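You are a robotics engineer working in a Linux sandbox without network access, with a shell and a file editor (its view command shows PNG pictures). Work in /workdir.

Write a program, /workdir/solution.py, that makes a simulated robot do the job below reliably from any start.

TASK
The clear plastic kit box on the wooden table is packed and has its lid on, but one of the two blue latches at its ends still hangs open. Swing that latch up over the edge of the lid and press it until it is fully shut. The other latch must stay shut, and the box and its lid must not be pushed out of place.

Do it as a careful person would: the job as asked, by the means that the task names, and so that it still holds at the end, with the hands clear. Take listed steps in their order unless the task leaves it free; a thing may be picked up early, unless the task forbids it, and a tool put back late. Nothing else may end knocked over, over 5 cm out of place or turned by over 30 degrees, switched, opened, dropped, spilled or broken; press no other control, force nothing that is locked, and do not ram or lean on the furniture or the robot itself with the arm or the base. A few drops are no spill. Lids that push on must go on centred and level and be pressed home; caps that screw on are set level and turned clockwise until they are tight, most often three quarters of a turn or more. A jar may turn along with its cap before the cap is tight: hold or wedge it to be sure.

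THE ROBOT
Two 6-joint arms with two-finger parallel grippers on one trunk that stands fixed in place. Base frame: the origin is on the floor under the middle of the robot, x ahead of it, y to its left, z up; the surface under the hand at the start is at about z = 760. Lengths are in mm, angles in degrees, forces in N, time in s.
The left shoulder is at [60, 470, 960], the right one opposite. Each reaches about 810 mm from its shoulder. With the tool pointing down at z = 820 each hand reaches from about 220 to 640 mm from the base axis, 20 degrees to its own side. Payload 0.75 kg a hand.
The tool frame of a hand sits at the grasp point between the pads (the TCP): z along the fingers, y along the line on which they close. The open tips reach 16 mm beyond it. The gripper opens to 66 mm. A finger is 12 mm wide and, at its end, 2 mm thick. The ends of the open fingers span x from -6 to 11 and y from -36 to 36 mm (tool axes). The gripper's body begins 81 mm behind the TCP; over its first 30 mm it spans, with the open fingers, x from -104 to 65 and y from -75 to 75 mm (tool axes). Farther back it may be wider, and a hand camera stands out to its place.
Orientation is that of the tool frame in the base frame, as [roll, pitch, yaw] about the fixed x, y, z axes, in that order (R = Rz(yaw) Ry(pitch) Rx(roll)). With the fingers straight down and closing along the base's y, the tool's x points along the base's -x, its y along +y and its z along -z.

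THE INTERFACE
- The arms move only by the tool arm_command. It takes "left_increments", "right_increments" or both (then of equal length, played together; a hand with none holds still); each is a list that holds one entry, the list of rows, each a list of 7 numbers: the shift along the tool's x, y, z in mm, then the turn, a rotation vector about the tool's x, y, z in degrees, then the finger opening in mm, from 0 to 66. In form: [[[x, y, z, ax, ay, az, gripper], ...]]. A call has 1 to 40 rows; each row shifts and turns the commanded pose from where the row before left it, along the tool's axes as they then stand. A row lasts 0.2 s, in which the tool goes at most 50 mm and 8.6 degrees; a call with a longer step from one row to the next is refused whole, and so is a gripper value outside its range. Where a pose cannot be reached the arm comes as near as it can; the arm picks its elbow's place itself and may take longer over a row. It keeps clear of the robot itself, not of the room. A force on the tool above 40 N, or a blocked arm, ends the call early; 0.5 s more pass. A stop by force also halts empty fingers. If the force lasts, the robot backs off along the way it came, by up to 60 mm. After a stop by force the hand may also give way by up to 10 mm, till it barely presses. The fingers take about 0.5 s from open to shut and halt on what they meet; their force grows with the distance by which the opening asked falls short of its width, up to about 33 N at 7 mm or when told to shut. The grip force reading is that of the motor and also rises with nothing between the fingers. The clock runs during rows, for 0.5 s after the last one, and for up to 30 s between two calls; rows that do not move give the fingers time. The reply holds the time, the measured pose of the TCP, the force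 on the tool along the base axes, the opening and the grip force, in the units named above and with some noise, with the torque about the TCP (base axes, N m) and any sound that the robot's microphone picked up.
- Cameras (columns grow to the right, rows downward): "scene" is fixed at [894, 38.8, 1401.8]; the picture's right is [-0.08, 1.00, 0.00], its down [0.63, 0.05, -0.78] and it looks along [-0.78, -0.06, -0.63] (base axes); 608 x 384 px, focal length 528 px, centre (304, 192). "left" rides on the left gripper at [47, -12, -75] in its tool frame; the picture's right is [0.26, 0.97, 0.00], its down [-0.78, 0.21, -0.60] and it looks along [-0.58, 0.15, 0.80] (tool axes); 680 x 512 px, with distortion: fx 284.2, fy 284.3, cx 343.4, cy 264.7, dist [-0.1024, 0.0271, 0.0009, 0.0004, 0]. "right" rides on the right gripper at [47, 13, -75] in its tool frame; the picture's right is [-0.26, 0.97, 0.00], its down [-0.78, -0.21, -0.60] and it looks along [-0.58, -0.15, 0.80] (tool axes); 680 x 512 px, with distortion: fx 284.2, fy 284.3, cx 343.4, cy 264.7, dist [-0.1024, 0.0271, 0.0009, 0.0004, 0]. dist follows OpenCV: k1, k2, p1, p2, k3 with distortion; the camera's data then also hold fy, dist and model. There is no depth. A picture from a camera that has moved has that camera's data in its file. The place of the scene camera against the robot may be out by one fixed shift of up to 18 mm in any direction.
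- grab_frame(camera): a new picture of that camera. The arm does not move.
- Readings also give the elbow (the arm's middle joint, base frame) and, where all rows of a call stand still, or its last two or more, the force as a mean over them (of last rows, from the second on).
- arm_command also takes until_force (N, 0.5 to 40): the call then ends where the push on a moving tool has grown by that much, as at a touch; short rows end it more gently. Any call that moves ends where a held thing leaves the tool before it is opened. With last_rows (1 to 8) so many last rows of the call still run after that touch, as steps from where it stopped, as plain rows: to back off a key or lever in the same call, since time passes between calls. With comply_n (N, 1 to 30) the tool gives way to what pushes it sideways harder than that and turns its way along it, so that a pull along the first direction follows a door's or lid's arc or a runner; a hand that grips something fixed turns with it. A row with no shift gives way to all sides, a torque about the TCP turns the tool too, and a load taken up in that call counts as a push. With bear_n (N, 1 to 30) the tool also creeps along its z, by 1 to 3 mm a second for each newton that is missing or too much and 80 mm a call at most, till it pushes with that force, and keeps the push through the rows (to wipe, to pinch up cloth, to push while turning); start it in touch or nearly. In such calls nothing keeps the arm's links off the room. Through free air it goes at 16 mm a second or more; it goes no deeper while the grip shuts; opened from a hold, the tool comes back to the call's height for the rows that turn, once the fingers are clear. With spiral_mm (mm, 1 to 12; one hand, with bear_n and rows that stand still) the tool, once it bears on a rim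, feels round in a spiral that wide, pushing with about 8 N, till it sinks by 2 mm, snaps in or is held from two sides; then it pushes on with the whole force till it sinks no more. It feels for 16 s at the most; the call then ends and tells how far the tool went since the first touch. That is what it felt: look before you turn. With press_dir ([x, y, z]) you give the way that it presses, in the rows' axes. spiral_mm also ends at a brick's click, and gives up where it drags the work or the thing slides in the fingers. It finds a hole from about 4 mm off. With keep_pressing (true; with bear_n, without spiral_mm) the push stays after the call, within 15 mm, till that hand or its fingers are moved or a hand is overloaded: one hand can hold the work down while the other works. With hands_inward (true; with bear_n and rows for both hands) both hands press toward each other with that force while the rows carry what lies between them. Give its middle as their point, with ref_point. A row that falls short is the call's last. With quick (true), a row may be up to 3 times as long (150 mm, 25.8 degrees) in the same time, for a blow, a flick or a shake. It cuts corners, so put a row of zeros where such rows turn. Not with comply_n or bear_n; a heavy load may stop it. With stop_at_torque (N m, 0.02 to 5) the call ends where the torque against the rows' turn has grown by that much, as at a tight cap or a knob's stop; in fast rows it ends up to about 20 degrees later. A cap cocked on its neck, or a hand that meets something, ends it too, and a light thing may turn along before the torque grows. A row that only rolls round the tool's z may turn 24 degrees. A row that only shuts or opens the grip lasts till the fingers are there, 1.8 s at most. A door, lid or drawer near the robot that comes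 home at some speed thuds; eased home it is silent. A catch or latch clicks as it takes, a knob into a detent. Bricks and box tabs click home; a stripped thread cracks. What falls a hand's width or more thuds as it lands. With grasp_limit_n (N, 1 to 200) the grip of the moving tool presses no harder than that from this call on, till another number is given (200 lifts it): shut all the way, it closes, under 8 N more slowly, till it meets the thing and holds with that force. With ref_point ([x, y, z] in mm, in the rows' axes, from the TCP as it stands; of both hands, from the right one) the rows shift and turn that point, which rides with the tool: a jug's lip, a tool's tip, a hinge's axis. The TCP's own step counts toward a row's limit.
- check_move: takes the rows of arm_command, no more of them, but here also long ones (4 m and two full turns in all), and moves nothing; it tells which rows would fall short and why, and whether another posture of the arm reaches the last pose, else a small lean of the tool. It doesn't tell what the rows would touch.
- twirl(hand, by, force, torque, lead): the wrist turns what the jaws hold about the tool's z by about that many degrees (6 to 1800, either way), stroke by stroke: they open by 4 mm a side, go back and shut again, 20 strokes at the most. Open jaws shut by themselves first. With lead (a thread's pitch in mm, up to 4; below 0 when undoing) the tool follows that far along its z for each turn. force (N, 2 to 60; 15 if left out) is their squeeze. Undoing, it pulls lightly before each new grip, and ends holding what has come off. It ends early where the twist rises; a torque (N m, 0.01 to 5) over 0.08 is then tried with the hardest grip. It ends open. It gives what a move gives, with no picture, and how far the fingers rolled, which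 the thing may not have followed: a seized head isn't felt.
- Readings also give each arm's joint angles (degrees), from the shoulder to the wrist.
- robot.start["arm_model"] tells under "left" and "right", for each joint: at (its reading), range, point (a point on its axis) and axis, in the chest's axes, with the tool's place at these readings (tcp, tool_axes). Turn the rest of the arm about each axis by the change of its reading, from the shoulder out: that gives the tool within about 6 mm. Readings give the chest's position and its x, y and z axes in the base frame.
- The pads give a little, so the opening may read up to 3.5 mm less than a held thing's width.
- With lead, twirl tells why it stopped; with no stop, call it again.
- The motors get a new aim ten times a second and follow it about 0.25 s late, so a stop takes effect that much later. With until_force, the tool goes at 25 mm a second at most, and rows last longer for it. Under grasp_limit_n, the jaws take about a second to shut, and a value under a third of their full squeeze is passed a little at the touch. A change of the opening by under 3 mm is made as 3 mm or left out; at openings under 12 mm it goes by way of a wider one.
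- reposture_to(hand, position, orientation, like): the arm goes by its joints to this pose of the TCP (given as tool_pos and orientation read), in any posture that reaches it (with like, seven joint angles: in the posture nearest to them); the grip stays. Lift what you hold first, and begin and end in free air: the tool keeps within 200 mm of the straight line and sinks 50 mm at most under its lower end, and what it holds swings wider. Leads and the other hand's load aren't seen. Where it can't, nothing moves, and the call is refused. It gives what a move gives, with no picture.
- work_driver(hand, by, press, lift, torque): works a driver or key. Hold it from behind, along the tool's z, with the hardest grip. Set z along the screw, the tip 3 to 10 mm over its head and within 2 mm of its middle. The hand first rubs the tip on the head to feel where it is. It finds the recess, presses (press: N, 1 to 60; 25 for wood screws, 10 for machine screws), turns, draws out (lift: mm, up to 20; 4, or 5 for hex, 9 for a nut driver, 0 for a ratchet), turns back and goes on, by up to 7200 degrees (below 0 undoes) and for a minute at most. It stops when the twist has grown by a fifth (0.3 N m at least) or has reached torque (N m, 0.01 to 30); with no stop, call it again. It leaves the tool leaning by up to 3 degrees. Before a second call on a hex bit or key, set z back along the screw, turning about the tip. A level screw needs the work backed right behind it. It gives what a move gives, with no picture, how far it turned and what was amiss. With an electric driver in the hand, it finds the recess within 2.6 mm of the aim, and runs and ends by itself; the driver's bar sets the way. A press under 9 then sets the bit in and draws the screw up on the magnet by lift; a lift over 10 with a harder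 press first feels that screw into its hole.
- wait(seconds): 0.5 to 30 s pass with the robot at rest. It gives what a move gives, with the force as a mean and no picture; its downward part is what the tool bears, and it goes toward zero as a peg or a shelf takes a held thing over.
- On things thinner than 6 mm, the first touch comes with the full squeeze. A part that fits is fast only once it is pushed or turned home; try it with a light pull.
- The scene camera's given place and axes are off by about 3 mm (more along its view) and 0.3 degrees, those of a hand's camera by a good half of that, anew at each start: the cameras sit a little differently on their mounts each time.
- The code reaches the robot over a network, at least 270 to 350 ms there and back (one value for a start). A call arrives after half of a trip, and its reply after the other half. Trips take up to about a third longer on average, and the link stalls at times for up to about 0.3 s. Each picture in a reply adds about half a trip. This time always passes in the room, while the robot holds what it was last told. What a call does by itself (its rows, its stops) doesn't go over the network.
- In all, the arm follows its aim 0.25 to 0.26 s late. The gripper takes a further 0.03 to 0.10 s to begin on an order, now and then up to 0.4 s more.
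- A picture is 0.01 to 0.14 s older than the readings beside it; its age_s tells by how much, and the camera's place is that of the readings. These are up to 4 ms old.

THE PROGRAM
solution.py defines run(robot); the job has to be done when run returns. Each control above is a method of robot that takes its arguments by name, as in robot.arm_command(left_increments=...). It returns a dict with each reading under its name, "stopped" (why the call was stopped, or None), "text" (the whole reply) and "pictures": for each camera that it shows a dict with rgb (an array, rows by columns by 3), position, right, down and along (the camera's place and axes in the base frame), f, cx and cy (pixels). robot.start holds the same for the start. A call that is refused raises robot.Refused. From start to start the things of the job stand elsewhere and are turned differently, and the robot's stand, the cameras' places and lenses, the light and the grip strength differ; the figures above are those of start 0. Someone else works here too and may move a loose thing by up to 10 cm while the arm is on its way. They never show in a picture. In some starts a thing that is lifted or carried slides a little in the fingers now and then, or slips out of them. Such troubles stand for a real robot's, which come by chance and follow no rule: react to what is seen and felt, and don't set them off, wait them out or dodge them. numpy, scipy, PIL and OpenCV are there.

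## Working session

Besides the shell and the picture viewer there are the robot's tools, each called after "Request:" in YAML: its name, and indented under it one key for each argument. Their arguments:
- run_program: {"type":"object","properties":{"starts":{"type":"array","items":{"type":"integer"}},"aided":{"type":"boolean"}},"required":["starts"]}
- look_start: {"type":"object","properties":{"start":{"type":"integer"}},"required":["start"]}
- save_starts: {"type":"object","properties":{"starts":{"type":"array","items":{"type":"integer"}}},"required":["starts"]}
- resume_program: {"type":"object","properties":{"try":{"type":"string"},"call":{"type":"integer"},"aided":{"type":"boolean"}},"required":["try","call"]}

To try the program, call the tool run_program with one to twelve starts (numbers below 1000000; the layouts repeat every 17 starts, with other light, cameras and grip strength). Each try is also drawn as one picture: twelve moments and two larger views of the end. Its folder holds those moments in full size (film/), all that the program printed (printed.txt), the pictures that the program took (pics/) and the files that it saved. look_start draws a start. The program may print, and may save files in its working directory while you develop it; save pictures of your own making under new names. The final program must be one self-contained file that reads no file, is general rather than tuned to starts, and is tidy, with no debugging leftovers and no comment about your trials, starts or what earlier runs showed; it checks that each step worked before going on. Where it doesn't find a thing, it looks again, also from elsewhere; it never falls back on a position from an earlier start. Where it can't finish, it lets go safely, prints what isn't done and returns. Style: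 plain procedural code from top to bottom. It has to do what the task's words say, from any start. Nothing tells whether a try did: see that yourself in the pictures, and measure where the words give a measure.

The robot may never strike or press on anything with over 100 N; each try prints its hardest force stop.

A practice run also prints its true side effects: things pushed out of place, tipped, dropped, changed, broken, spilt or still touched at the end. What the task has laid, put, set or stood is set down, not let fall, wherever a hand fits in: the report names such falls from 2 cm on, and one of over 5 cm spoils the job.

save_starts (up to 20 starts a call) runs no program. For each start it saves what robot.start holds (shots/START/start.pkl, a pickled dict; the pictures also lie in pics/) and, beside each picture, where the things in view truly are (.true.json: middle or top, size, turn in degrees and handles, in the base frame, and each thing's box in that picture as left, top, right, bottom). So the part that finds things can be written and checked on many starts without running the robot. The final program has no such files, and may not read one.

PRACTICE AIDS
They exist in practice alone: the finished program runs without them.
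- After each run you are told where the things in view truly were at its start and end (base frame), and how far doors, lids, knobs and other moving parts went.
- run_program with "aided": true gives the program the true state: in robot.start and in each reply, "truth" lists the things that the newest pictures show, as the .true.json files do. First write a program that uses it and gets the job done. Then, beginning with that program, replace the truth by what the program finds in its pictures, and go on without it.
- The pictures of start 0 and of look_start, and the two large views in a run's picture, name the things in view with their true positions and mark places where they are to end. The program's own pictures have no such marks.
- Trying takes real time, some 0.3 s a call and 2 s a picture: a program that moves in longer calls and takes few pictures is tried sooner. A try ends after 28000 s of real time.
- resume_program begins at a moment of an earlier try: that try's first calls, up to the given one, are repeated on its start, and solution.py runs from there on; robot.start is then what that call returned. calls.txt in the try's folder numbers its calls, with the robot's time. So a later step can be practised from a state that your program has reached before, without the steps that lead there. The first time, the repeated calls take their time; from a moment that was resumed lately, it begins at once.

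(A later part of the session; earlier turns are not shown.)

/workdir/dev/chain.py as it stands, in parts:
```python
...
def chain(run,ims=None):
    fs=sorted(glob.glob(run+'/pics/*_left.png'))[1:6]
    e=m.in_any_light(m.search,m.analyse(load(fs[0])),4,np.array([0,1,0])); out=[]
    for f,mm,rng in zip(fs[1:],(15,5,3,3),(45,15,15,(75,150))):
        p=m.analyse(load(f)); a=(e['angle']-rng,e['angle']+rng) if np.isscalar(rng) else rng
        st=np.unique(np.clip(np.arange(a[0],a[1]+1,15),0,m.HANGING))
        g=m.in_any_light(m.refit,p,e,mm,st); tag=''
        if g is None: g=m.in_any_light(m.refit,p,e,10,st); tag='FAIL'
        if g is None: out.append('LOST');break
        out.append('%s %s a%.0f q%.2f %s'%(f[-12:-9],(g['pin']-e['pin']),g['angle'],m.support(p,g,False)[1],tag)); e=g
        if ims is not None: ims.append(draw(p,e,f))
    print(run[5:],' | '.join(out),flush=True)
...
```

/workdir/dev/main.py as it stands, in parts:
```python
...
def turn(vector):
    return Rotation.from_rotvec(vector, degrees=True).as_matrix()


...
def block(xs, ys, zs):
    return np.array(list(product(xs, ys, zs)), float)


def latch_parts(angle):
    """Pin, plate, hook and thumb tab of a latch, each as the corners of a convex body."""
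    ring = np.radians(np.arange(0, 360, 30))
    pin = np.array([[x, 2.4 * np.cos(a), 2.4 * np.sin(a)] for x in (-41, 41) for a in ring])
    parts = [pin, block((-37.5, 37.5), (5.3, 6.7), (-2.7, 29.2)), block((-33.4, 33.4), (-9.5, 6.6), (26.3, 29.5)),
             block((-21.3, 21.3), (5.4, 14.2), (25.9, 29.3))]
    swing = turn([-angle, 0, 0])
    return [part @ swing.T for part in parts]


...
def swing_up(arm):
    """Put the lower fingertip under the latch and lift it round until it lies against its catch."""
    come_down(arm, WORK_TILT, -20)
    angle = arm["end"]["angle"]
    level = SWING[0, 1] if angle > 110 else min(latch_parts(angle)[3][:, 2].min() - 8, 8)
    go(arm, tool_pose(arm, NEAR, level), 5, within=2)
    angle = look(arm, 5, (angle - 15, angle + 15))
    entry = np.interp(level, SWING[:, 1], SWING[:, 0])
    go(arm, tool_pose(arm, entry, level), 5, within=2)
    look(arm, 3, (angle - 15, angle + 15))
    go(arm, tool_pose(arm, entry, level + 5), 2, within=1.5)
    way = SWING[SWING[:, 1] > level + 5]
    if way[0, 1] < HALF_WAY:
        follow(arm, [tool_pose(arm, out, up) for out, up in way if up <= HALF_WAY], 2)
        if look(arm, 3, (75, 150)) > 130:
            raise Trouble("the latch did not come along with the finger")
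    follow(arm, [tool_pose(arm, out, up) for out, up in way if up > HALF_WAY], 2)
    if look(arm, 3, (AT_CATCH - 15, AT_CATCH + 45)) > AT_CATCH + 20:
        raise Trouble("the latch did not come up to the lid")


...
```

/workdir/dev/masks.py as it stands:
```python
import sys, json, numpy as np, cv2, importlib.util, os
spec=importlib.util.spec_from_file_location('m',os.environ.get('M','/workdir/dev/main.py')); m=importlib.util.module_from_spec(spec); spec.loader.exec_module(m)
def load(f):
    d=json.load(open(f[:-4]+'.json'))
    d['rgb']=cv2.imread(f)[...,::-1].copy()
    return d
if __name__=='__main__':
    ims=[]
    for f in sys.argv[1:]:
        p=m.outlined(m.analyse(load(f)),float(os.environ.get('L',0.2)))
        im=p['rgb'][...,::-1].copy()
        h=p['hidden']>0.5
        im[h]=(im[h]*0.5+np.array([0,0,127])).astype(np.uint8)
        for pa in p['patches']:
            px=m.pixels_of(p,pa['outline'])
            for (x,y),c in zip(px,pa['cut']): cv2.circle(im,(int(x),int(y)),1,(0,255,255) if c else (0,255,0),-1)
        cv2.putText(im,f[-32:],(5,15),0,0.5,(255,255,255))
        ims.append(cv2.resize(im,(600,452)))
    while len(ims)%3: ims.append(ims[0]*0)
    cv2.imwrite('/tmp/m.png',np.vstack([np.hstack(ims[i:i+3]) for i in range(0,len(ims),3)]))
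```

```bash
cd /workdir; python - <<'E'
s=open('dev/main.py').read()
s=s.replace('''"""Pin, plate, hook and thumb tab of a latch, each as the corners of a convex body."""''','''"""Pin, web, plate, hook and thumb tab of a latch, each as the corners of a convex body."""''')
old=s[s.index('    parts = [pin, block'):s.index('    swing = turn([-angle')]
s=s.replace(old,'''    parts = [pin, block((-37.5, 37.5), (0, 6), (-2, 0)), block((-37.5, 37.5), (5.3, 6.7), (-2.7, 29.2)),
             block((-33.4, 33.4), (-9.5, 6.6), (26.3, 29.5)), block((-21.3, 21.3), (5.4, 14.2), (25.9, 29.3))]
''')
assert s.count('latch_parts(angle)[3]')==1
s=s.replace('latch_parts(angle)[3]','latch_parts(angle)[-1]')
open('dev/main.py','w').write(s)
t=open('dev/chain.py').read()
t=t.replace("[1:6]","[1:7]").replace("(15,5,3,3),(45,15,15,(75,150))","(15,5,3,3,3),(45,15,15,(75,150),(10,70))")
t=t.replace("out.append('%s %s a%.0f q%.2f %s'%(f[-12:-9],(g['pin']-e['pin']),","out.append('d%.0f a%.0f q%.2f %s'%(np.linalg.norm(g['pin']-e['pin']),")
open('dev/chain.py','w').write(t)
E
diff dev/main_v5.py dev/main.py; export OMP_NUM_THREADS=1; timeout 570 python dev/chain.py runs/013_* runs/014_* runs/016_* > /tmp/a.txt & timeout 570 python dev/chain.py runs/017_* runs/015_*; wait; cat /tmp/a.txt
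```

```text
84c84
<     """Pin, plate, hook and thumb tab of a latch, each as the corners of a convex body."""
---
>     """Pin, web, plate, hook and thumb tab of a latch, each as the corners of a convex body."""
87,88c87,88
<     parts = [pin, block((-37.5, 37.5), (5.3, 6.7), (-2.7, 29.2)), block((-33.4, 33.4), (-9.5, 6.6), (26.3, 29.5)),
<              block((-21.3, 21.3), (5.4, 14.2), (25.9, 29.3))]
---
>     parts = [pin, block((-37.5, 37.5), (0, 6), (-2, 0)), block((-37.5, 37.5), (5.3, 6.7), (-2.7, 29.2)),
>              block((-33.4, 33.4), (-9.5, 6.6), (26.3, 29.5)), block((-21.3, 21.3), (5.4, 14.2), (25.9, 29.3))]
602c602
<     level = SWING[0, 1] if angle > 110 else min(latch_parts(angle)[3][:, 2].min() - 8, 8)
---
>     level = SWING[0, 1] if angle > 110 else min(latch_parts(angle)[-1][:, 2].min() - 8, 8)
017_start121867 d24 a143 q0.92  | d3 a144 q0.94  | d3 a144 q0.93  | d1 a101 q0.90  | d5 a20 q0.78 
017_start185065 d4 a146 q0.85  | d3 a148 q0.88  | d1 a148 q0.84  | d2 a102 q0.88  | d4 a25 q0.75 
017_start377774 d10 a148 q0.82  | d4 a148 q0.93  | d2 a148 q0.86  | d2 a99 q0.91  | d3 a24 q0.83 
017_start424417 d10 a148 q0.82  | d3 a148 q0.86  | d2 a148 q0.80  | d1 a114 q0.85  | d11 a102 q0.89 FAIL
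017_start456879 d9 a143 q0.85  | d3 a148 q0.92  | d1 a148 q0.89  | d2 a100 q0.91  | d4 a24 q0.82 
017_start614033 d32 a146 q0.89  | d4 a148 q0.93  | d4 a148 q0.84  | d2 a100 q0.85  | d5 a23 q0.82 
017_start666294 d25 a148 q0.90  | d2 a148 q0.93  | d4 a148 q0.88  | d2 a107 q0.81  | d2 a26 q0.83 
017_start70795 d8 a148 q0.84  | d3 a148 q0.88  | d1 a148 q0.82  | d1 a101 q0.87  | d4 a23 q0.77 
017_start742209 d18 a148 q0.88  | d2 a148 q0.91  | d3 a148 q0.85  | d2 a96 q0.89  | d2 a23 q0.74 
017_start81631 d30 a140 q0.83  | d5 a146 q0.87  | d3 a148 q0.85  | d4 a98 q0.89  | d5 a23 q0.78 
017_start932000 d34 a148 q0.80  | d4 a148 q0.92  | d5 a148 q0.91  | d3 a107 q0.85  | d1 a25 q0.86 
017_start97707 d17 a148 q0.92  | d2 a148 q0.94  | d2 a148 q0.91  | d2 a102 q0.88  | d1 a24 q0.81 
015_start12007 d12 a148 q0.88  | d2 a148 q0.91  | d1 a148 q0.82  | d1 a93 q0.89  | d3 a23 q0.73 
015_start131071 d11 a145 q0.87  | d4 a148 q0.91  | d2 a148 q0.87  | d2 a107 q0.79  | d3 a27 q0.72 
015_start2029 d20 a148 q0.84  | d3 a148 q0.89  | d2 a148 q0.85  | d2 a97 q0.90  | d2 a23 q0.78 
015_start25013 d19 a146 q0.89  | d3 a148 q0.91  | d3 a148 q0.86  | d2 a101 q0.90  | d3 a24 q0.79 
015_start270001 d8 a148 q0.83  | d3 a147 q0.88  | d2 a148 q0.82  | d0 a107 q0.82  | d4 a23 q0.76 
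015_start3517 d12 a148 q0.93  | d2 a148 q0.94  | d2 a148 q0.89  | d1 a101 q0.92  | d2 a27 q0.78 
015_start4861 d11 a148 q0.91  | d4 a148 q0.92  | d2 a148 q0.87  | d3 a99 q0.90  | d5 a26 q0.77 
015_start48611 d16 a148 q0.84  | d3 a147 q0.88  | d2 a148 q0.84  | d2 a100 q0.87  | d3 a24 q0.77 
015_start524287 d8 a146 q0.91  | d2 a147 q0.92  | d1 a147 q0.86  | d1 a100 q0.90  | d3 a23 q0.78 
015_start7333 d18 a148 q0.89  | d2 a148 q0.90  | d3 a148 q0.84  | d2 a106 q0.87  | d1 a24 q0.86 
015_start777781 d31 a141 q0.81  | d6 a146 q0.86  | d3 a148 q0.82  | d2 a109 q0.88  | d6 a29 q0.74 
015_start90121 d7 a134 q0.73  | d3 a148 q0.87  | d2 a148 q0.83  | d2 a109 q0.80  | d2 a27 q0.78 
013_start100 d14 a144 q0.88  | d3 a148 q0.91  | d2 a148 q0.83  | d1 a95 q0.90  | d4 a23 q0.80 
013_start101 d11 a148 q0.89  | d3 a148 q0.90  | d2 a148 q0.82  | d2 a110 q0.88  | d5 a24 q0.79 
013_start102 d10 a148 q0.90  | d2 a148 q0.92  | d2 a148 q0.87  | d2 a97 q0.90  | d3 a26 q0.81 
013_start103 d13 a144 q0.91  | d2 a146 q0.95  | d2 a146 q0.91  | d2 a104 q0.84  | d3 a21 q0.85 
013_start104 d12 a146 q0.88  | d2 a148 q0.93  | d2 a148 q0.88  | d1 a106 q0.85  | d2 a23 q0.84 
013_start105 d6 a148 q0.82  | d4 a148 q0.91  | d1 a148 q0.84  | d1 a99 q0.89  | d3 a24 q0.78 
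013_start106 d7 a140 q0.82  | d3 a146 q0.89  | d1 a146 q0.85  | d3 a95 q0.91  | d3 a25 q0.76 
013_start107 d10 a145 q0.89  | d2 a148 q0.90  | d1 a148 q0.83  | d1 a94 q0.90  | d4 a22 q0.68 
013_start108 d20 a148 q0.88  | d2 a148 q0.90  | d3 a148 q0.83  | d2 a108 q0.88  | d1 a24 q0.84 
014_start109 d8 a145 q0.86  | d2 a147 q0.90  | d1 a148 q0.85  | d1 a109 q0.85  | d3 a24 q0.78 
014_start110 d15 a148 q0.82  | d4 a147 q0.90  | d2 a148 q0.85  | d2 a97 q0.89  | d2 a27 q0.71 
014_start111 d33 a148 q0.74  | d4 a148 q0.85  | d4 a148 q0.85  | d3 a95 q0.89  | d2 a24 q0.80 
014_start112 d32 a144 q0.87  | d5 a148 q0.91  | d4 a148 q0.84  | d3 a102 q0.85  | d4 a26 q0.74 
014_start113 d22 a144 q0.91  | d2 a145 q0.92  | d3 a144 q0.91  | d1 a101 q0.87  | d4 a22 q0.78 
014_start114 d14 a147 q0.87  | d2 a148 q0.90  | d2 a148 q0.85  | d1 a98 q0.89  | d3 a24 q0.83 
014_start115 d24 a148 q0.90  | d2 a148 q0.91  | d2 a148 q0.84  | d1 a95 q0.88  | d3 a24 q0.87 
014_start116 d30 a141 q0.87  | d5 a148 q0.91  | d3 a148 q0.88  | d4 a102 q0.90  | d5 a25 q0.82 
016_start15013 d14 a146 q0.88  | d3 a148 q0.92  | d3 a148 q0.83  | d2 a96 q0.90  | d3 a23 q0.79 
016_start3517 d12 a148 q0.92  | d2 a148 q0.95  | d2 a148 q0.89  | d1 a98 q0.91  | d2 a26 q0.79 
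016_start5003 d9 a148 q0.91  | d2 a147 q0.92  | d2 a148 q0.86  | d0 a110 q0.89  | d1 a28 q0.80 
016_start6121 d13 a148 q0.82  | d3 a145 q0.88  | d1 a148 q0.84  | d1 a105 q0.82  | d4 a23 q0.76 
016_start8209 d12 a148 q0.91  | d2 a148 q0.92  | d2 a148 q0.87  | d1 a101 q0.89  | d3 a23 q0.83 
016_start9419 d14 a141 q0.81  | d5 a145 q0.86  | d1 a148 q0.83  | d2 a101 q0.83  | d4 a26 q0.75 
```

```bash
cd /workdir; cp dev/main.py solution.py; python -c "
import random
random.seed(11)
print([17*random.randrange(1000,58000)+k for k in list(range(17))+[0,3,6,9,12,15]])"
```

```text
[520999, 981530, 640647, 971638, 887353, 535777, 520393, 582784, 969620, 671407, 228575, 222728, 912640, 587329, 547057, 718758, 701028, 900456, 224420, 121862, 514548, 355023, 174979]
```

Request:
run_program:
  starts: [424417,520999,981530,640647,971638,887353,535777,520393,582784]

```text
start 424417: the program ran to its end; ended at 118 s after 60 calls; force stops 0; side effects: none; picture: runs/018_start424417/film.png
truly, at the start (base frame, mm): table box left latch middle [470.0, -27.0, 879.0], turned to 148.0 degrees (shut 0.0, open 150.0); table box carry handle middle [457.0, -200.0, 927.0], turned to -0.0 degrees (shut 0.0, open 92.0); box lid middle [470.0, -200.0, 916.0], turned -90.0 degrees; storage box middle [470.0, -200.0, 840.0], turned -90.0 degrees; hand weight middle [470.0, -200.0, 798.0], turned -90.0 degrees; table box right latch middle [470.0, -370.0, 918.0], turned to -0.0 degrees (shut 0.0, open 150.0)
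truly, at the end (base frame, mm): table box left latch middle [468.0, -28.0, 918.0], turned to -0.0 degrees (shut 0.0, open 150.0); table box right latch middle [471.0, -368.0, 918.0], turned to -0.0 degrees (shut 0.0, open 150.0); table box carry handle middle [456.0, -198.0, 927.0], turned to -0.0 degrees (shut 0.0, open 92.0); box lid middle [469.0, -198.0, 916.0], turned -90.0 degrees; storage box middle [469.0, -198.0, 840.0], turned -90.0 degrees; hand weight middle [469.0, -198.0, 798.0], turned -90.0 degrees
truly, parts that move: table box left latch turns from 0 (shut) to 150 (open) degrees: 148 at the start, -0 to 148.1 on the way, -0 at the end; table box carry handle turns from 0 (shut) to 92 (open) degrees: -0 at the start, -0 to -0 on the way, -0 at the end; table box right latch turns from 0 (shut) to 150 (open) degrees: -0 at the start, -0 to -0 on the way, -0 at the end
Done: both latches are shut and the hands are clear.

start 520999: the program ran to its end; ended at 119 s after 59 calls; force stops 0; side effects: none; picture: runs/018_start520999/film.png
truly, at the start (base frame, mm): table box left latch middle [520.0, -27.0, 879.0], turned to 148.0 degrees (shut 0.0, open 150.0); table box carry handle middle [507.0, -200.0, 927.0], turned to -0.0 degrees (shut 0.0, open 92.0); box lid middle [520.0, -200.0, 916.0], turned -90.0 degrees; storage box middle [520.0, -200.0, 840.0], turned -90.0 degrees; hand weight middle [520.0, -200.0, 798.0], turned -90.0 degrees; table box right latch middle [520.0, -370.0, 918.0], turned to -0.0 degrees (shut 0.0, open 150.0)
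truly, at the end (base frame, mm): table box left latch middle [520.0, -29.0, 918.0], turned to -0.0 degrees (shut 0.0, open 150.0); table box right latch middle [520.0, -368.0, 918.0], turned to -0.0 degrees (shut 0.0, open 150.0); table box carry handle middle [506.0, -198.0, 927.0], turned to -0.0 degrees (shut 0.0, open 92.0); box lid middle [520.0, -198.0, 916.0], turned -90.0 degrees; storage box middle [520.0, -198.0, 840.0], turned -90.0 degrees; hand weight middle [520.0, -198.0, 798.0], turned -90.0 degrees
truly, parts that move: table box left latch turns from 0 (shut) to 150 (open) degrees: 148 at the start, -0 to 148.2 on the way, -0 at the end; table box carry handle turns from 0 (shut) to 92 (open) degrees: -0 at the start, -0 to -0 on the way, -0 at the end; table box right latch turns from 0 (shut) to 150 (open) degrees: -0 at the start, -0 to -0 on the way, -0 at the end
Done: both latches are shut and the hands are clear.

start 981530: the program ran to its end; ended at 121 s after 61 calls; force stops 0; side effects: none; picture: runs/018_start981530/film.png
truly, at the start (base frame, mm): table box left latch middle [470.0, -27.0, 879.0], turned to 148.0 degrees (shut 0.0, open 150.0); table box carry handle middle [457.0, -200.0, 927.0], turned to -0.0 degrees (shut 0.0, open 92.0); box lid middle [470.0, -200.0, 916.0], turned -90.0 degrees; storage box middle [470.0, -200.0, 840.0], turned -90.0 degrees; table box right latch middle [470.0, -370.0, 918.0], turned to -0.0 degrees (shut 0.0, open 150.0); hand weight middle [470.0, -200.0, 798.0], turned -90.0 degrees
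truly, at the end (base frame, mm): table box left latch middle [470.0, -27.0, 918.0], turned to -0.0 degrees (shut 0.0, open 150.0); table box right latch middle [470.0, -367.0, 918.0], turned to -0.0 degrees (shut 0.0, open 150.0); table box carry handle middle [457.0, -197.0, 927.0], turned to -0.0 degrees (shut 0.0, open 92.0); box lid middle [470.0, -197.0, 916.0], turned -90.0 degrees; storage box middle [470.0, -197.0, 840.0], turned -90.0 degrees; hand weight middle [470.0, -197.0, 798.0], turned -90.0 degrees
truly, parts that move: table box left latch turns from 0 (shut) to 150 (open) degrees: 148 at the start, -0 to 148.2 on the way, -0 at the end; table box carry handle turns from 0 (shut) to 92 (open) degrees: -0 at the start, -0 to -0 on the way, -0 at the end; table box right latch turns from 0 (shut) to 150 (open) degrees: -0 at the start, -0 to -0 on the way, -0 at the end
Done: both latches are shut and the hands are clear.

start 640647: the program ran to its end; ended at 125 s after 66 calls; force stops 0; side effects: none; picture: runs/018_start640647/film.png
truly, at the start (base frame, mm): table box left latch middle [470.0, -27.0, 879.0], turned to 148.0 degrees (shut 0.0, open 150.0); table box carry handle middle [457.0, -200.0, 927.0], turned to -0.0 degrees (shut 0.0, open 92.0); box lid middle [470.0, -200.0, 916.0], turned -90.0 degrees; storage box middle [470.0, -200.0, 840.0], turned -90.0 degrees; hand weight middle [470.0, -200.0, 798.0], turned -90.0 degrees; table box right latch middle [470.0, -370.0, 918.0], turned to -0.0 degrees (shut 0.0, open 150.0)
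truly, at the end (base frame, mm): table box left latch middle [469.0, -28.0, 918.0], turned to -0.0 degrees (shut 0.0, open 150.0); table box right latch middle [470.0, -368.0, 918.0], turned to -0.0 degrees (shut 0.0, open 150.0); table box carry handle middle [456.0, -197.0, 927.0], turned to -0.0 degrees (shut 0.0, open 92.0); box lid middle [470.0, -197.0, 916.0], turned -90.0 degrees; storage box middle [470.0, -198.0, 840.0], turned -90.0 degrees; hand weight middle [470.0, -198.0, 798.0], turned -90.0 degrees
truly, parts that move: table box left latch turns from 0 (shut) to 150 (open) degrees: 148 at the start, -0 to 148.2 on the way, -0 at the end; table box carry handle turns from 0 (shut) to 92 (open) degrees: -0 at the start, -0 to -0 on the way, -0 at the end; table box right latch turns from 0 (shut) to 150 (open) degrees: -0 at the start, -0 to -0 on the way, -0 at the end
Done: both latches are shut and the hands are clear.

start 971638: the program ran to its end; ended at 121 s after 63 calls; force stops 0; side effects: none; picture: runs/018_start971638/film.png
truly, at the start (base frame, mm): table box left latch middle [470.0, -27.0, 879.0], turned to 148.0 degrees (shut 0.0, open 150.0); table box carry handle middle [457.0, -200.0, 927.0], turned to -0.0 degrees (shut 0.0, open 92.0); box lid middle [470.0, -200.0, 916.0], turned -90.0 degrees; storage box middle [470.0, -200.0, 840.0], turned -90.0 degrees; hand weight middle [470.0, -200.0, 798.0], turned -90.0 degrees; table box right latch middle [470.0, -370.0, 918.0], turned to -0.0 degrees (shut 0.0, open 150.0)
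truly, at the end (base frame, mm): table box left latch middle [469.0, -28.0, 918.0], turned to -0.0 degrees (shut 0.0, open 150.0); table box right latch middle [471.0, -367.0, 918.0], turned to -0.0 degrees (shut 0.0, open 150.0); table box carry handle middle [457.0, -197.0, 927.0], turned to -0.0 degrees (shut 0.0, open 92.0); box lid middle [470.0, -197.0, 916.0], turned -90.0 degrees; storage box middle [470.0, -197.0, 840.0], turned -90.0 degrees; hand weight middle [470.0, -197.0, 798.0], turned -90.0 degrees
truly, parts that move: table box left latch turns from 0 (shut) to 150 (open) degrees: 148 at the start, -0 to 148.2 on the way, -0 at the end; table box carry handle turns from 0 (shut) to 92 (open) degrees: -0 at the start, -0 to -0 on the way, -0 at the end; table box right latch turns from 0 (shut) to 150 (open) degrees: -0 at the start, -0 to -0 on the way, -0 at the end
Done: both latches are shut and the hands are clear.

start 887353: the program ran to its end; ended at 125 s after 64 calls; force stops 0; side effects: none; picture: runs/018_start887353/film.png
truly, at the start (base frame, mm): table box left latch middle [470.0, 23.0, 879.0], turned to 148.0 degrees (shut 0.0, open 150.0); table box carry handle middle [457.0, -150.0, 927.0], turned to -0.0 degrees (shut 0.0, open 92.0); box lid middle [470.0, -150.0, 916.0], turned -90.0 degrees; storage box middle [470.0, -150.0, 840.0], turned -90.0 degrees; table box right latch middle [470.0, -320.0, 918.0], turned to -0.0 degrees (shut 0.0, open 150.0); hand weight middle [470.0, -150.0, 798.0], turned -90.0 degrees
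truly, at the end (base frame, mm): table box left latch middle [469.0, 23.0, 918.0], turned to -0.0 degrees (shut 0.0, open 150.0); table box right latch middle [471.0, -317.0, 918.0], turned to -0.0 degrees (shut 0.0, open 150.0); table box carry handle middle [457.0, -147.0, 927.0], turned to -0.0 degrees (shut 0.0, open 92.0); box lid middle [470.0, -147.0, 916.0], turned -90.0 degrees; storage box middle [470.0, -147.0, 840.0], turned -90.0 degrees; hand weight middle [470.0, -147.0, 798.0], turned -90.0 degrees
truly, parts that move: table box left latch turns from 0 (shut) to 150 (open) degrees: 148 at the start, -0 to 148.2 on the way, -0 at the end; table box carry handle turns from 0 (shut) to 92 (open) degrees: -0 at the start, -0 to -0 on the way, -0 at the end; table box right latch turns from 0 (shut) to 150 (open) degrees: -0 at the start, -0 to -0 on the way, -0 at the end
Done: both latches are shut and the hands are clear.

start 535777: the program ran to its end; ended at 120 s after 61 calls; force stops 0; side effects: none; picture: runs/018_start535777/film.png
truly, at the start (base frame, mm): table box left latch middle [470.0, -27.0, 879.0], turned to 148.0 degrees (shut 0.0, open 150.0); table box carry handle middle [457.0, -200.0, 927.0], turned to -0.0 degrees (shut 0.0, open 92.0); box lid middle [470.0, -200.0, 916.0], turned -90.0 degrees; storage box middle [470.0, -200.0, 840.0], turned -90.0 degrees; hand weight middle [470.0, -200.0, 798.0], turned -90.0 degrees; table box right latch middle [470.0, -370.0, 918.0], turned to -0.0 degrees (shut 0.0, open 150.0)
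truly, at the end (base frame, mm): table box left latch middle [469.0, -29.0, 918.0], turned to -0.0 degrees (shut 0.0, open 150.0); table box right latch middle [470.0, -368.0, 918.0], turned to -0.0 degrees (shut 0.0, open 150.0); table box carry handle middle [456.0, -198.0, 927.0], turned to -0.0 degrees (shut 0.0, open 92.0); box lid middle [470.0, -198.0, 916.0], turned -90.0 degrees; storage box middle [470.0, -199.0, 840.0], turned -90.0 degrees; hand weight middle [470.0, -199.0, 798.0], turned -90.0 degrees
truly, parts that move: table box left latch turns from 0 (shut) to 150 (open) degrees: 148 at the start, -0 to 148.2 on the way, -0 at the end; table box carry handle turns from 0 (shut) to 92 (open) degrees: -0 at the start, -0 to -0 on the way, -0 at the end; table box right latch turns from 0 (shut) to 150 (open) degrees: -0 at the start, -0 to -0 on the way, -0 at the end
Done: both latches are shut and the hands are clear.

start 520393: the program ran to its end; ended at 125 s after 65 calls; force stops 0; side effects: none; picture: runs/018_start520393/film.png
truly, at the start (base frame, mm): table box left latch middle [470.0, 23.0, 879.0], turned to 148.0 degrees (shut 0.0, open 150.0); table box carry handle middle [457.0, -150.0, 927.0], turned to -0.0 degrees (shut 0.0, open 92.0); box lid middle [470.0, -150.0, 916.0], turned -90.0 degrees; storage box middle [470.0, -150.0, 840.0], turned -90.0 degrees; hand weight middle [470.0, -150.0, 798.0], turned -90.0 degrees; table box right latch middle [470.0, -320.0, 918.0], turned to -0.0 degrees (shut 0.0, open 150.0)
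truly, at the end (base frame, mm): table box left latch middle [469.0, 22.0, 918.0], turned to -0.0 degrees (shut 0.0, open 150.0); table box right latch middle [471.0, -318.0, 918.0], turned to -0.0 degrees (shut 0.0, open 150.0); table box carry handle middle [457.0, -148.0, 927.0], turned to -0.0 degrees (shut 0.0, open 92.0); box lid middle [470.0, -148.0, 916.0], turned -90.0 degrees; storage box middle [470.0, -148.0, 840.0], turned -90.0 degrees; hand weight middle [470.0, -148.0, 798.0], turned -90.0 degrees
truly, parts that move: table box left latch turns from 0 (shut) to 150 (open) degrees: 148 at the start, -0 to 148.2 on the way, -0 at the end; table box carry handle turns from 0 (shut) to 92 (open) degrees: -0 at the start, -0 to -0 on the way, -0 at the end; table box right latch turns from 0 (shut) to 150 (open) degrees: -0 at the start, -0 to -0 on the way, -0 at the end
Done: both latches are shut and the hands are clear.

start 582784: the program ran to its end; ended at 127 s after 65 calls; force stops 0; side effects: none; picture: runs/018_start582784/film.png
truly, at the start (base frame, mm): table box left latch middle [470.0, -27.0, 879.0], turned to 148.0 degrees (shut 0.0, open 150.0); table box carry handle middle [457.0, -200.0, 927.0], turned to -0.0 degrees (shut 0.0, open 92.0); box lid middle [470.0, -200.0, 916.0], turned -90.0 degrees; storage box middle [470.0, -200.0, 840.0], turned -90.0 degrees; table box right latch middle [470.0, -370.0, 918.0], turned to -0.0 degrees (shut 0.0, open 150.0); hand weight middle [470.0, -200.0, 798.0], turned -90.0 degrees
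truly, at the end (base frame, mm): table box left latch middle [468.0, -29.0, 918.0], turned to -0.0 degrees (shut 0.0, open 150.0); table box right latch middle [470.0, -368.0, 918.0], turned to -0.0 degrees (shut 0.0, open 150.0); table box carry handle middle [456.0, -198.0, 927.0], turned to -0.0 degrees (shut 0.0, open 92.0); box lid middle [469.0, -198.0, 916.0], turned -90.0 degrees; storage box middle [469.0, -199.0, 840.0], turned -90.0 degrees; hand weight middle [469.0, -198.0, 798.0], turned -90.0 degrees
truly, parts that move: table box left latch turns from 0 (shut) to 150 (open) degrees: 148 at the start, -0 to 148.2 on the way, -0 at the end; table box carry handle turns from 0 (shut) to 92 (open) degrees: -0 at the start, -0 to -0 on the way, -0 at the end; table box right latch turns from 0 (shut) to 150 (open) degrees: -0 at the start, -0 to -0 on the way, -0 at the end
Done: both latches are shut and the hands are clear.
```

Request:
run_program:
  starts: [969620,671407,228575,222728,912640,587329,547057,718758,701028]

```text
start 969620: the program ran to its end; ended at 129 s after 65 calls; force stops 0; side effects: none; picture: runs/019_start969620/film.png
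truly, at the start (base frame, mm): table box left latch middle [470.0, -27.0, 879.0], turned to 148.0 degrees (shut 0.0, open 150.0); table box carry handle middle [457.0, -200.0, 927.0], turned to -0.0 degrees (shut 0.0, open 92.0); box lid middle [470.0, -200.0, 916.0], turned -90.0 degrees; storage box middle [470.0, -200.0, 840.0], turned -90.0 degrees; hand weight middle [470.0, -200.0, 798.0], turned -90.0 degrees; table box right latch middle [470.0, -370.0, 918.0], turned to -0.0 degrees (shut 0.0, open 150.0)
truly, at the end (base frame, mm): table box left latch middle [469.0, -28.0, 918.0], turned to -0.0 degrees (shut 0.0, open 150.0); table box right latch middle [469.0, -368.0, 918.0], turned to -0.0 degrees (shut 0.0, open 150.0); table box carry handle middle [456.0, -198.0, 927.0], turned to -0.0 degrees (shut 0.0, open 92.0); box lid middle [469.0, -198.0, 916.0], turned -90.0 degrees; storage box middle [469.0, -198.0, 840.0], turned -90.0 degrees; hand weight middle [469.0, -198.0, 798.0], turned -90.0 degrees
truly, parts that move: table box left latch turns from 0 (shut) to 150 (open) degrees: 148 at the start, -0 to 148.2 on the way, -0 at the end; table box carry handle turns from 0 (shut) to 92 (open) degrees: -0 at the start, -0 to -0 on the way, -0 at the end; table box right latch turns from 0 (shut) to 150 (open) degrees: -0 at the start, -0 to -0 on the way, -0 at the end
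Done: both latches are shut and the hands are clear.

start 671407: the program ran to its end; ended at 123 s after 63 calls; force stops 0; side effects: none; picture: runs/019_start671407/film.png
truly, at the start (base frame, mm): table box left latch middle [470.0, 23.0, 879.0], turned to 148.0 degrees (shut 0.0, open 150.0); table box carry handle middle [457.0, -150.0, 927.0], turned to -0.0 degrees (shut 0.0, open 92.0); box lid middle [470.0, -150.0, 916.0], turned -90.0 degrees; storage box middle [470.0, -150.0, 840.0], turned -90.0 degrees; table box right latch middle [470.0, -320.0, 918.0], turned to -0.0 degrees (shut 0.0, open 150.0); hand weight middle [470.0, -150.0, 798.0], turned -90.0 degrees
truly, at the end (base frame, mm): table box left latch middle [470.0, 21.0, 918.0], turned to -0.0 degrees (shut 0.0, open 150.0); table box right latch middle [470.0, -318.0, 918.0], turned to -0.0 degrees (shut 0.0, open 150.0); table box carry handle middle [457.0, -148.0, 927.0], turned to -0.0 degrees (shut 0.0, open 92.0); box lid middle [470.0, -148.0, 916.0], turned -90.0 degrees; storage box middle [470.0, -148.0, 840.0], turned -90.0 degrees; hand weight middle [470.0, -148.0, 798.0], turned -90.0 degrees
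truly, parts that move: table box left latch turns from 0 (shut) to 150 (open) degrees: 148 at the start, -0 to 148.2 on the way, -0 at the end; table box carry handle turns from 0 (shut) to 92 (open) degrees: -0 at the start, -0 to -0 on the way, -0 at the end; table box right latch turns from 0 (shut) to 150 (open) degrees: -0 at the start, -0 to -0 on the way, -0 at the end
Done: both latches are shut and the hands are clear.

start 228575: the program ran to its end; ended at 122 s after 63 calls; force stops 0; side effects: none; picture: runs/019_start228575/film.png
truly, at the start (base frame, mm): table box left latch middle [520.0, 23.0, 879.0], turned to 148.0 degrees (shut 0.0, open 150.0); table box carry handle middle [507.0, -150.0, 927.0], turned to -0.0 degrees (shut 0.0, open 92.0); box lid middle [520.0, -150.0, 916.0], turned -90.0 degrees; storage box middle [520.0, -150.0, 840.0], turned -90.0 degrees; table box right latch middle [520.0, -320.0, 918.0], turned to -0.0 degrees (shut 0.0, open 150.0); hand weight middle [520.0, -150.0, 798.0], turned -90.0 degrees
truly, at the end (base frame, mm): table box left latch middle [519.0, 21.0, 918.0], turned to -0.0 degrees (shut 0.0, open 150.0); table box right latch middle [520.0, -319.0, 918.0], turned to -0.0 degrees (shut 0.0, open 150.0); table box carry handle middle [506.0, -149.0, 927.0], turned to -0.0 degrees (shut 0.0, open 92.0); box lid middle [519.0, -149.0, 916.0], turned -90.0 degrees; storage box middle [519.0, -149.0, 840.0], turned -90.0 degrees; hand weight middle [519.0, -149.0, 798.0], turned -90.0 degrees
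truly, parts that move: table box left latch turns from 0 (shut) to 150 (open) degrees: 148 at the start, -0 to 148.2 on the way, -0 at the end; table box carry handle turns from 0 (shut) to 92 (open) degrees: -0 at the start, -0 to -0 on the way, -0 at the end; table box right latch turns from 0 (shut) to 150 (open) degrees: -0 at the start, -0 to -0 on the way, -0 at the end
Done: both latches are shut and the hands are clear.

start 222728: the program ran to its end; ended at 118 s after 59 calls; force stops 0; side effects: none; picture: runs/019_start222728/film.png
truly, at the start (base frame, mm): table box left latch middle [470.0, -27.0, 879.0], turned to 148.0 degrees (shut 0.0, open 150.0); table box carry handle middle [457.0, -200.0, 927.0], turned to -0.0 degrees (shut 0.0, open 92.0); box lid middle [470.0, -200.0, 916.0], turned -90.0 degrees; storage box middle [470.0, -200.0, 840.0], turned -90.0 degrees; table box right latch middle [470.0, -370.0, 918.0], turned to -0.0 degrees (shut 0.0, open 150.0); hand weight middle [470.0, -200.0, 798.0], turned -90.0 degrees
truly, at the end (base frame, mm): table box left latch middle [469.0, -29.0, 918.0], turned to -0.0 degrees (shut 0.0, open 150.0); table box right latch middle [471.0, -368.0, 918.0], turned to -0.0 degrees (shut 0.0, open 150.0); table box carry handle middle [457.0, -198.0, 927.0], turned to -0.0 degrees (shut 0.0, open 92.0); box lid middle [470.0, -198.0, 916.0], turned -90.0 degrees; storage box middle [470.0, -199.0, 840.0], turned -90.0 degrees; hand weight middle [470.0, -198.0, 798.0], turned -90.0 degrees
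truly, parts that move: table box left latch turns from 0 (shut) to 150 (open) degrees: 148 at the start, -0 to 148.2 on the way, -0 at the end; table box carry handle turns from 0 (shut) to 92 (open) degrees: -0 at the start, -0 to -0 on the way, -0 at the end; table box right latch turns from 0 (shut) to 150 (open) degrees: -0 at the start, -0 to -0 on the way, -0 at the end
Done: both latches are shut and the hands are clear.

start 912640: the program ran to its end; ended at 125 s after 65 calls; force stops 0; side effects: none; picture: runs/019_start912640/film.png
truly, at the start (base frame, mm): table box left latch middle [470.0, -27.0, 879.0], turned to 148.0 degrees (shut 0.0, open 150.0); table box carry handle middle [457.0, -200.0, 927.0], turned to -0.0 degrees (shut 0.0, open 92.0); box lid middle [470.0, -200.0, 916.0], turned -90.0 degrees; storage box middle [470.0, -200.0, 840.0], turned -90.0 degrees; hand weight middle [470.0, -200.0, 798.0], turned -90.0 degrees; table box right latch middle [470.0, -370.0, 918.0], turned to -0.0 degrees (shut 0.0, open 150.0)
truly, at the end (base frame, mm): table box left latch middle [469.0, -28.0, 918.0], turned to -0.0 degrees (shut 0.0, open 150.0); table box right latch middle [470.0, -367.0, 918.0], turned to -0.0 degrees (shut 0.0, open 150.0); table box carry handle middle [456.0, -197.0, 927.0], turned to -0.0 degrees (shut 0.0, open 92.0); box lid middle [470.0, -197.0, 916.0], turned -90.0 degrees; storage box middle [470.0, -197.0, 840.0], turned -90.0 degrees; hand weight middle [470.0, -197.0, 798.0], turned -90.0 degrees
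truly, parts that move: table box left latch turns from 0 (shut) to 150 (open) degrees: 148 at the start, -0 to 148.2 on the way, -0 at the end; table box carry handle turns from 0 (shut) to 92 (open) degrees: -0 at the start, -0 to -0 on the way, -0 at the end; table box right latch turns from 0 (shut) to 150 (open) degrees: -0 at the start, -0 to -0 on the way, -0 at the end
Done: both latches are shut and the hands are clear.

start 587329: the program ran to its end; ended at 123 s after 62 calls; force stops 0; side effects: none; picture: runs/019_start587329/film.png
truly, at the start (base frame, mm): table box left latch middle [470.0, 23.0, 879.0], turned to 148.0 degrees (shut 0.0, open 150.0); table box carry handle middle [457.0, -150.0, 927.0], turned to -0.0 degrees (shut 0.0, open 92.0); box lid middle [470.0, -150.0, 916.0], turned -90.0 degrees; storage box middle [470.0, -150.0, 840.0], turned -90.0 degrees; table box right latch middle [470.0, -320.0, 918.0], turned to -0.0 degrees (shut 0.0, open 150.0); hand weight middle [470.0, -150.0, 798.0], turned -90.0 degrees
truly, at the end (base frame, mm): table box left latch middle [469.0, 21.0, 918.0], turned to -0.0 degrees (shut 0.0, open 150.0); table box right latch middle [470.0, -318.0, 918.0], turned to -0.0 degrees (shut 0.0, open 150.0); table box carry handle middle [457.0, -148.0, 927.0], turned to -0.0 degrees (shut 0.0, open 92.0); box lid middle [470.0, -148.0, 916.0], turned -90.0 degrees; storage box middle [470.0, -149.0, 840.0], turned -90.0 degrees; hand weight middle [470.0, -148.0, 798.0], turned -90.0 degrees
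truly, parts that move: table box left latch turns from 0 (shut) to 150 (open) degrees: 148 at the start, -0 to 148.2 on the way, -0 at the end; table box carry handle turns from 0 (shut) to 92 (open) degrees: -0 at the start, -0 to -0 on the way, -0 at the end; table box right latch turns from 0 (shut) to 150 (open) degrees: -0 at the start, -0 to -0 on the way, -0 at the end
Done: both latches are shut and the hands are clear.

start 547057: the program ran to its end; ended at 123 s after 62 calls; force stops 0; side effects: none; picture: runs/019_start547057/film.png
truly, at the start (base frame, mm): table box left latch middle [520.0, 23.0, 879.0], turned to 148.0 degrees (shut 0.0, open 150.0); table box carry handle middle [507.0, -150.0, 927.0], turned to -0.0 degrees (shut 0.0, open 92.0); box lid middle [520.0, -150.0, 916.0], turned -90.0 degrees; storage box middle [520.0, -150.0, 840.0], turned -90.0 degrees; table box right latch middle [520.0, -320.0, 918.0], turned to -0.0 degrees (shut 0.0, open 150.0); hand weight middle [520.0, -150.0, 798.0], turned -90.0 degrees
truly, at the end (base frame, mm): table box left latch middle [519.0, 21.0, 918.0], turned to -0.0 degrees (shut 0.0, open 150.0); table box right latch middle [520.0, -318.0, 918.0], turned to -0.0 degrees (shut 0.0, open 150.0); table box carry handle middle [506.0, -148.0, 927.0], turned to -0.0 degrees (shut 0.0, open 92.0); box lid middle [519.0, -148.0, 916.0], turned -90.0 degrees; storage box middle [519.0, -148.0, 840.0], turned -90.0 degrees; hand weight middle [519.0, -148.0, 798.0], turned -90.0 degrees
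truly, parts that move: table box left latch turns from 0 (shut) to 150 (open) degrees: 148 at the start, -0 to 148.2 on the way, -0 at the end; table box carry handle turns from 0 (shut) to 92 (open) degrees: -0 at the start, -0 to -0 on the way, -0 at the end; table box right latch turns from 0 (shut) to 150 (open) degrees: -0 at the start, -0 to -0 on the way, -0 at the end
Done: both latches are shut and the hands are clear.

start 718758: the program ran to its end; ended at 123 s after 64 calls; force stops 0; side effects: none; picture: runs/019_start718758/film.png
truly, at the start (base frame, mm): table box left latch middle [520.0, -27.0, 879.0], turned to 148.0 degrees (shut 0.0, open 150.0); table box carry handle middle [507.0, -200.0, 927.0], turned to -0.0 degrees (shut 0.0, open 92.0); box lid middle [520.0, -200.0, 916.0], turned -90.0 degrees; table box right latch middle [520.0, -370.0, 918.0], turned to -0.0 degrees (shut 0.0, open 150.0); storage box middle [520.0, -200.0, 840.0], turned -90.0 degrees; hand weight middle [520.0, -200.0, 798.0], turned -90.0 degrees
truly, at the end (base frame, mm): table box left latch middle [519.0, -29.0, 918.0], turned to -0.0 degrees (shut 0.0, open 150.0); table box right latch middle [520.0, -368.0, 918.0], turned to -0.0 degrees (shut 0.0, open 150.0); table box carry handle middle [507.0, -198.0, 927.0], turned to -0.0 degrees (shut 0.0, open 92.0); box lid middle [520.0, -198.0, 916.0], turned -90.0 degrees; storage box middle [520.0, -198.0, 840.0], turned -90.0 degrees; hand weight middle [520.0, -198.0, 798.0], turned -90.0 degrees
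truly, parts that move: table box left latch turns from 0 (shut) to 150 (open) degrees: 148 at the start, -0 to 148.2 on the way, -0 at the end; table box carry handle turns from 0 (shut) to 92 (open) degrees: -0 at the start, -0 to -0 on the way, -0 at the end; table box right latch turns from 0 (shut) to 150 (open) degrees: -0 at the start, -0 to -0 on the way, -0 at the end
Done: both latches are shut and the hands are clear.

start 701028: the program ran to its end; ended at 120 s after 60 calls; force stops 0; side effects: none; picture: runs/019_start701028/film.png
truly, at the start (base frame, mm): table box left latch middle [470.0, -27.0, 879.0], turned to 148.0 degrees (shut 0.0, open 150.0); table box carry handle middle [457.0, -200.0, 927.0], turned to -0.0 degrees (shut 0.0, open 92.0); box lid middle [470.0, -200.0, 916.0], turned -90.0 degrees; table box right latch middle [470.0, -370.0, 918.0], turned to -0.0 degrees (shut 0.0, open 150.0); storage box middle [470.0, -200.0, 840.0], turned -90.0 degrees; hand weight middle [470.0, -200.0, 798.0], turned -90.0 degrees
truly, at the end (base frame, mm): table box left latch middle [469.0, -30.0, 918.0], turned to -0.0 degrees (shut 0.0, open 150.0); table box right latch middle [470.0, -369.0, 918.0], turned to -0.0 degrees (shut 0.0, open 150.0); table box carry handle middle [456.0, -199.0, 927.0], turned to -0.0 degrees (shut 0.0, open 92.0); box lid middle [470.0, -199.0, 916.0], turned -90.0 degrees; storage box middle [470.0, -200.0, 840.0], turned -90.0 degrees; hand weight middle [470.0, -199.0, 798.0], turned -90.0 degrees
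truly, parts that move: table box left latch turns from 0 (shut) to 150 (open) degrees: 148 at the start, -0 to 148.2 on the way, -0 at the end; table box carry handle turns from 0 (shut) to 92 (open) degrees: -0 at the start, -0 to -0 on the way, -0 at the end; table box right latch turns from 0 (shut) to 150 (open) degrees: -0 at the start, -0 to -0 on the way, -0 at the end
Done: both latches are shut and the hands are clear.
```

```bash
cd /workdir; cmp solution.py runs/019_start701028/solution.py && echo "same as tested"; grep -nE "open\(|pickle|truth|import " solution.py; grep -n "#" solution.py | cut -c1-130; cat runs/01[89]_*/printed.txt | sort | uniq -c
```

```text
same as tested
7:from itertools import permutations, product
9:import cv2
10:import numpy as np
11:from scipy.ndimage import map_coordinates
12:from scipy.optimize import least_squares
13:from scipy.spatial.transform import Rotation
15:# An "end" of the box is a frame with its origin in the middle of that end's latch pin, x along
16:# the pin, y outward and z up. It also holds the angle of its latch (0 is shut) and the side
17:# toward which the carry handle lies. A latch that reads less than SHUT is past its catch.
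24:# Places of the lower fingertip in that frame, as (out, up) or as one of the two.
34:# Tilts of the hand; downward is positive.
39:# The six moving joints: by how much a command has to lead each of them (falling, rising) before
40:# it follows, and their stiffness in N m per degree.
45:# The outline of an open finger's end as the hand's camera sees it, in the tool frame.
49:# Places from which the left hand looks down when the box is not in view; the right one mirrors them.
52:# Each picture is scaled so that a tenth of it is brighter than BRIGHTNESS. As the cameras have
53:# colour casts, several limits of what counts as blue are tried in turn.
65:# ---------------------------------------------------------------- the model
115:# ---------------------------------------------------------------- pictures
197:# ---------------------------------------------------------------- laying the model on a picture
364:# ---------------------------------------------------------------- moving
515:# ---------------------------------------------------------------- looking with a hand
544:# ---------------------------------------------------------------- the steps
     18 Done: both latches are shut and the hands are clear.
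```

View /workdir/runs/019_start701028/film.png

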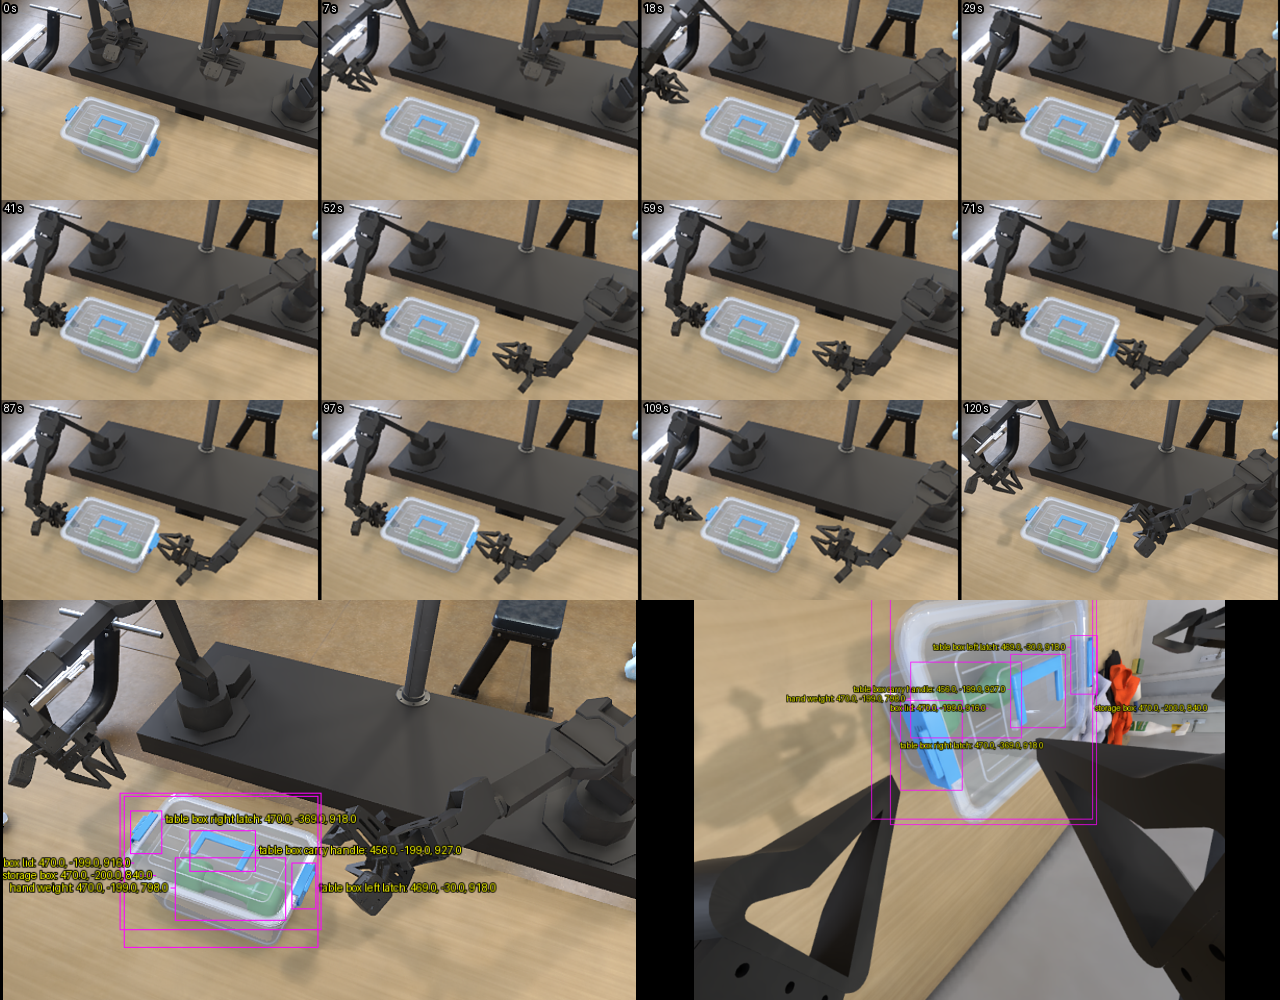

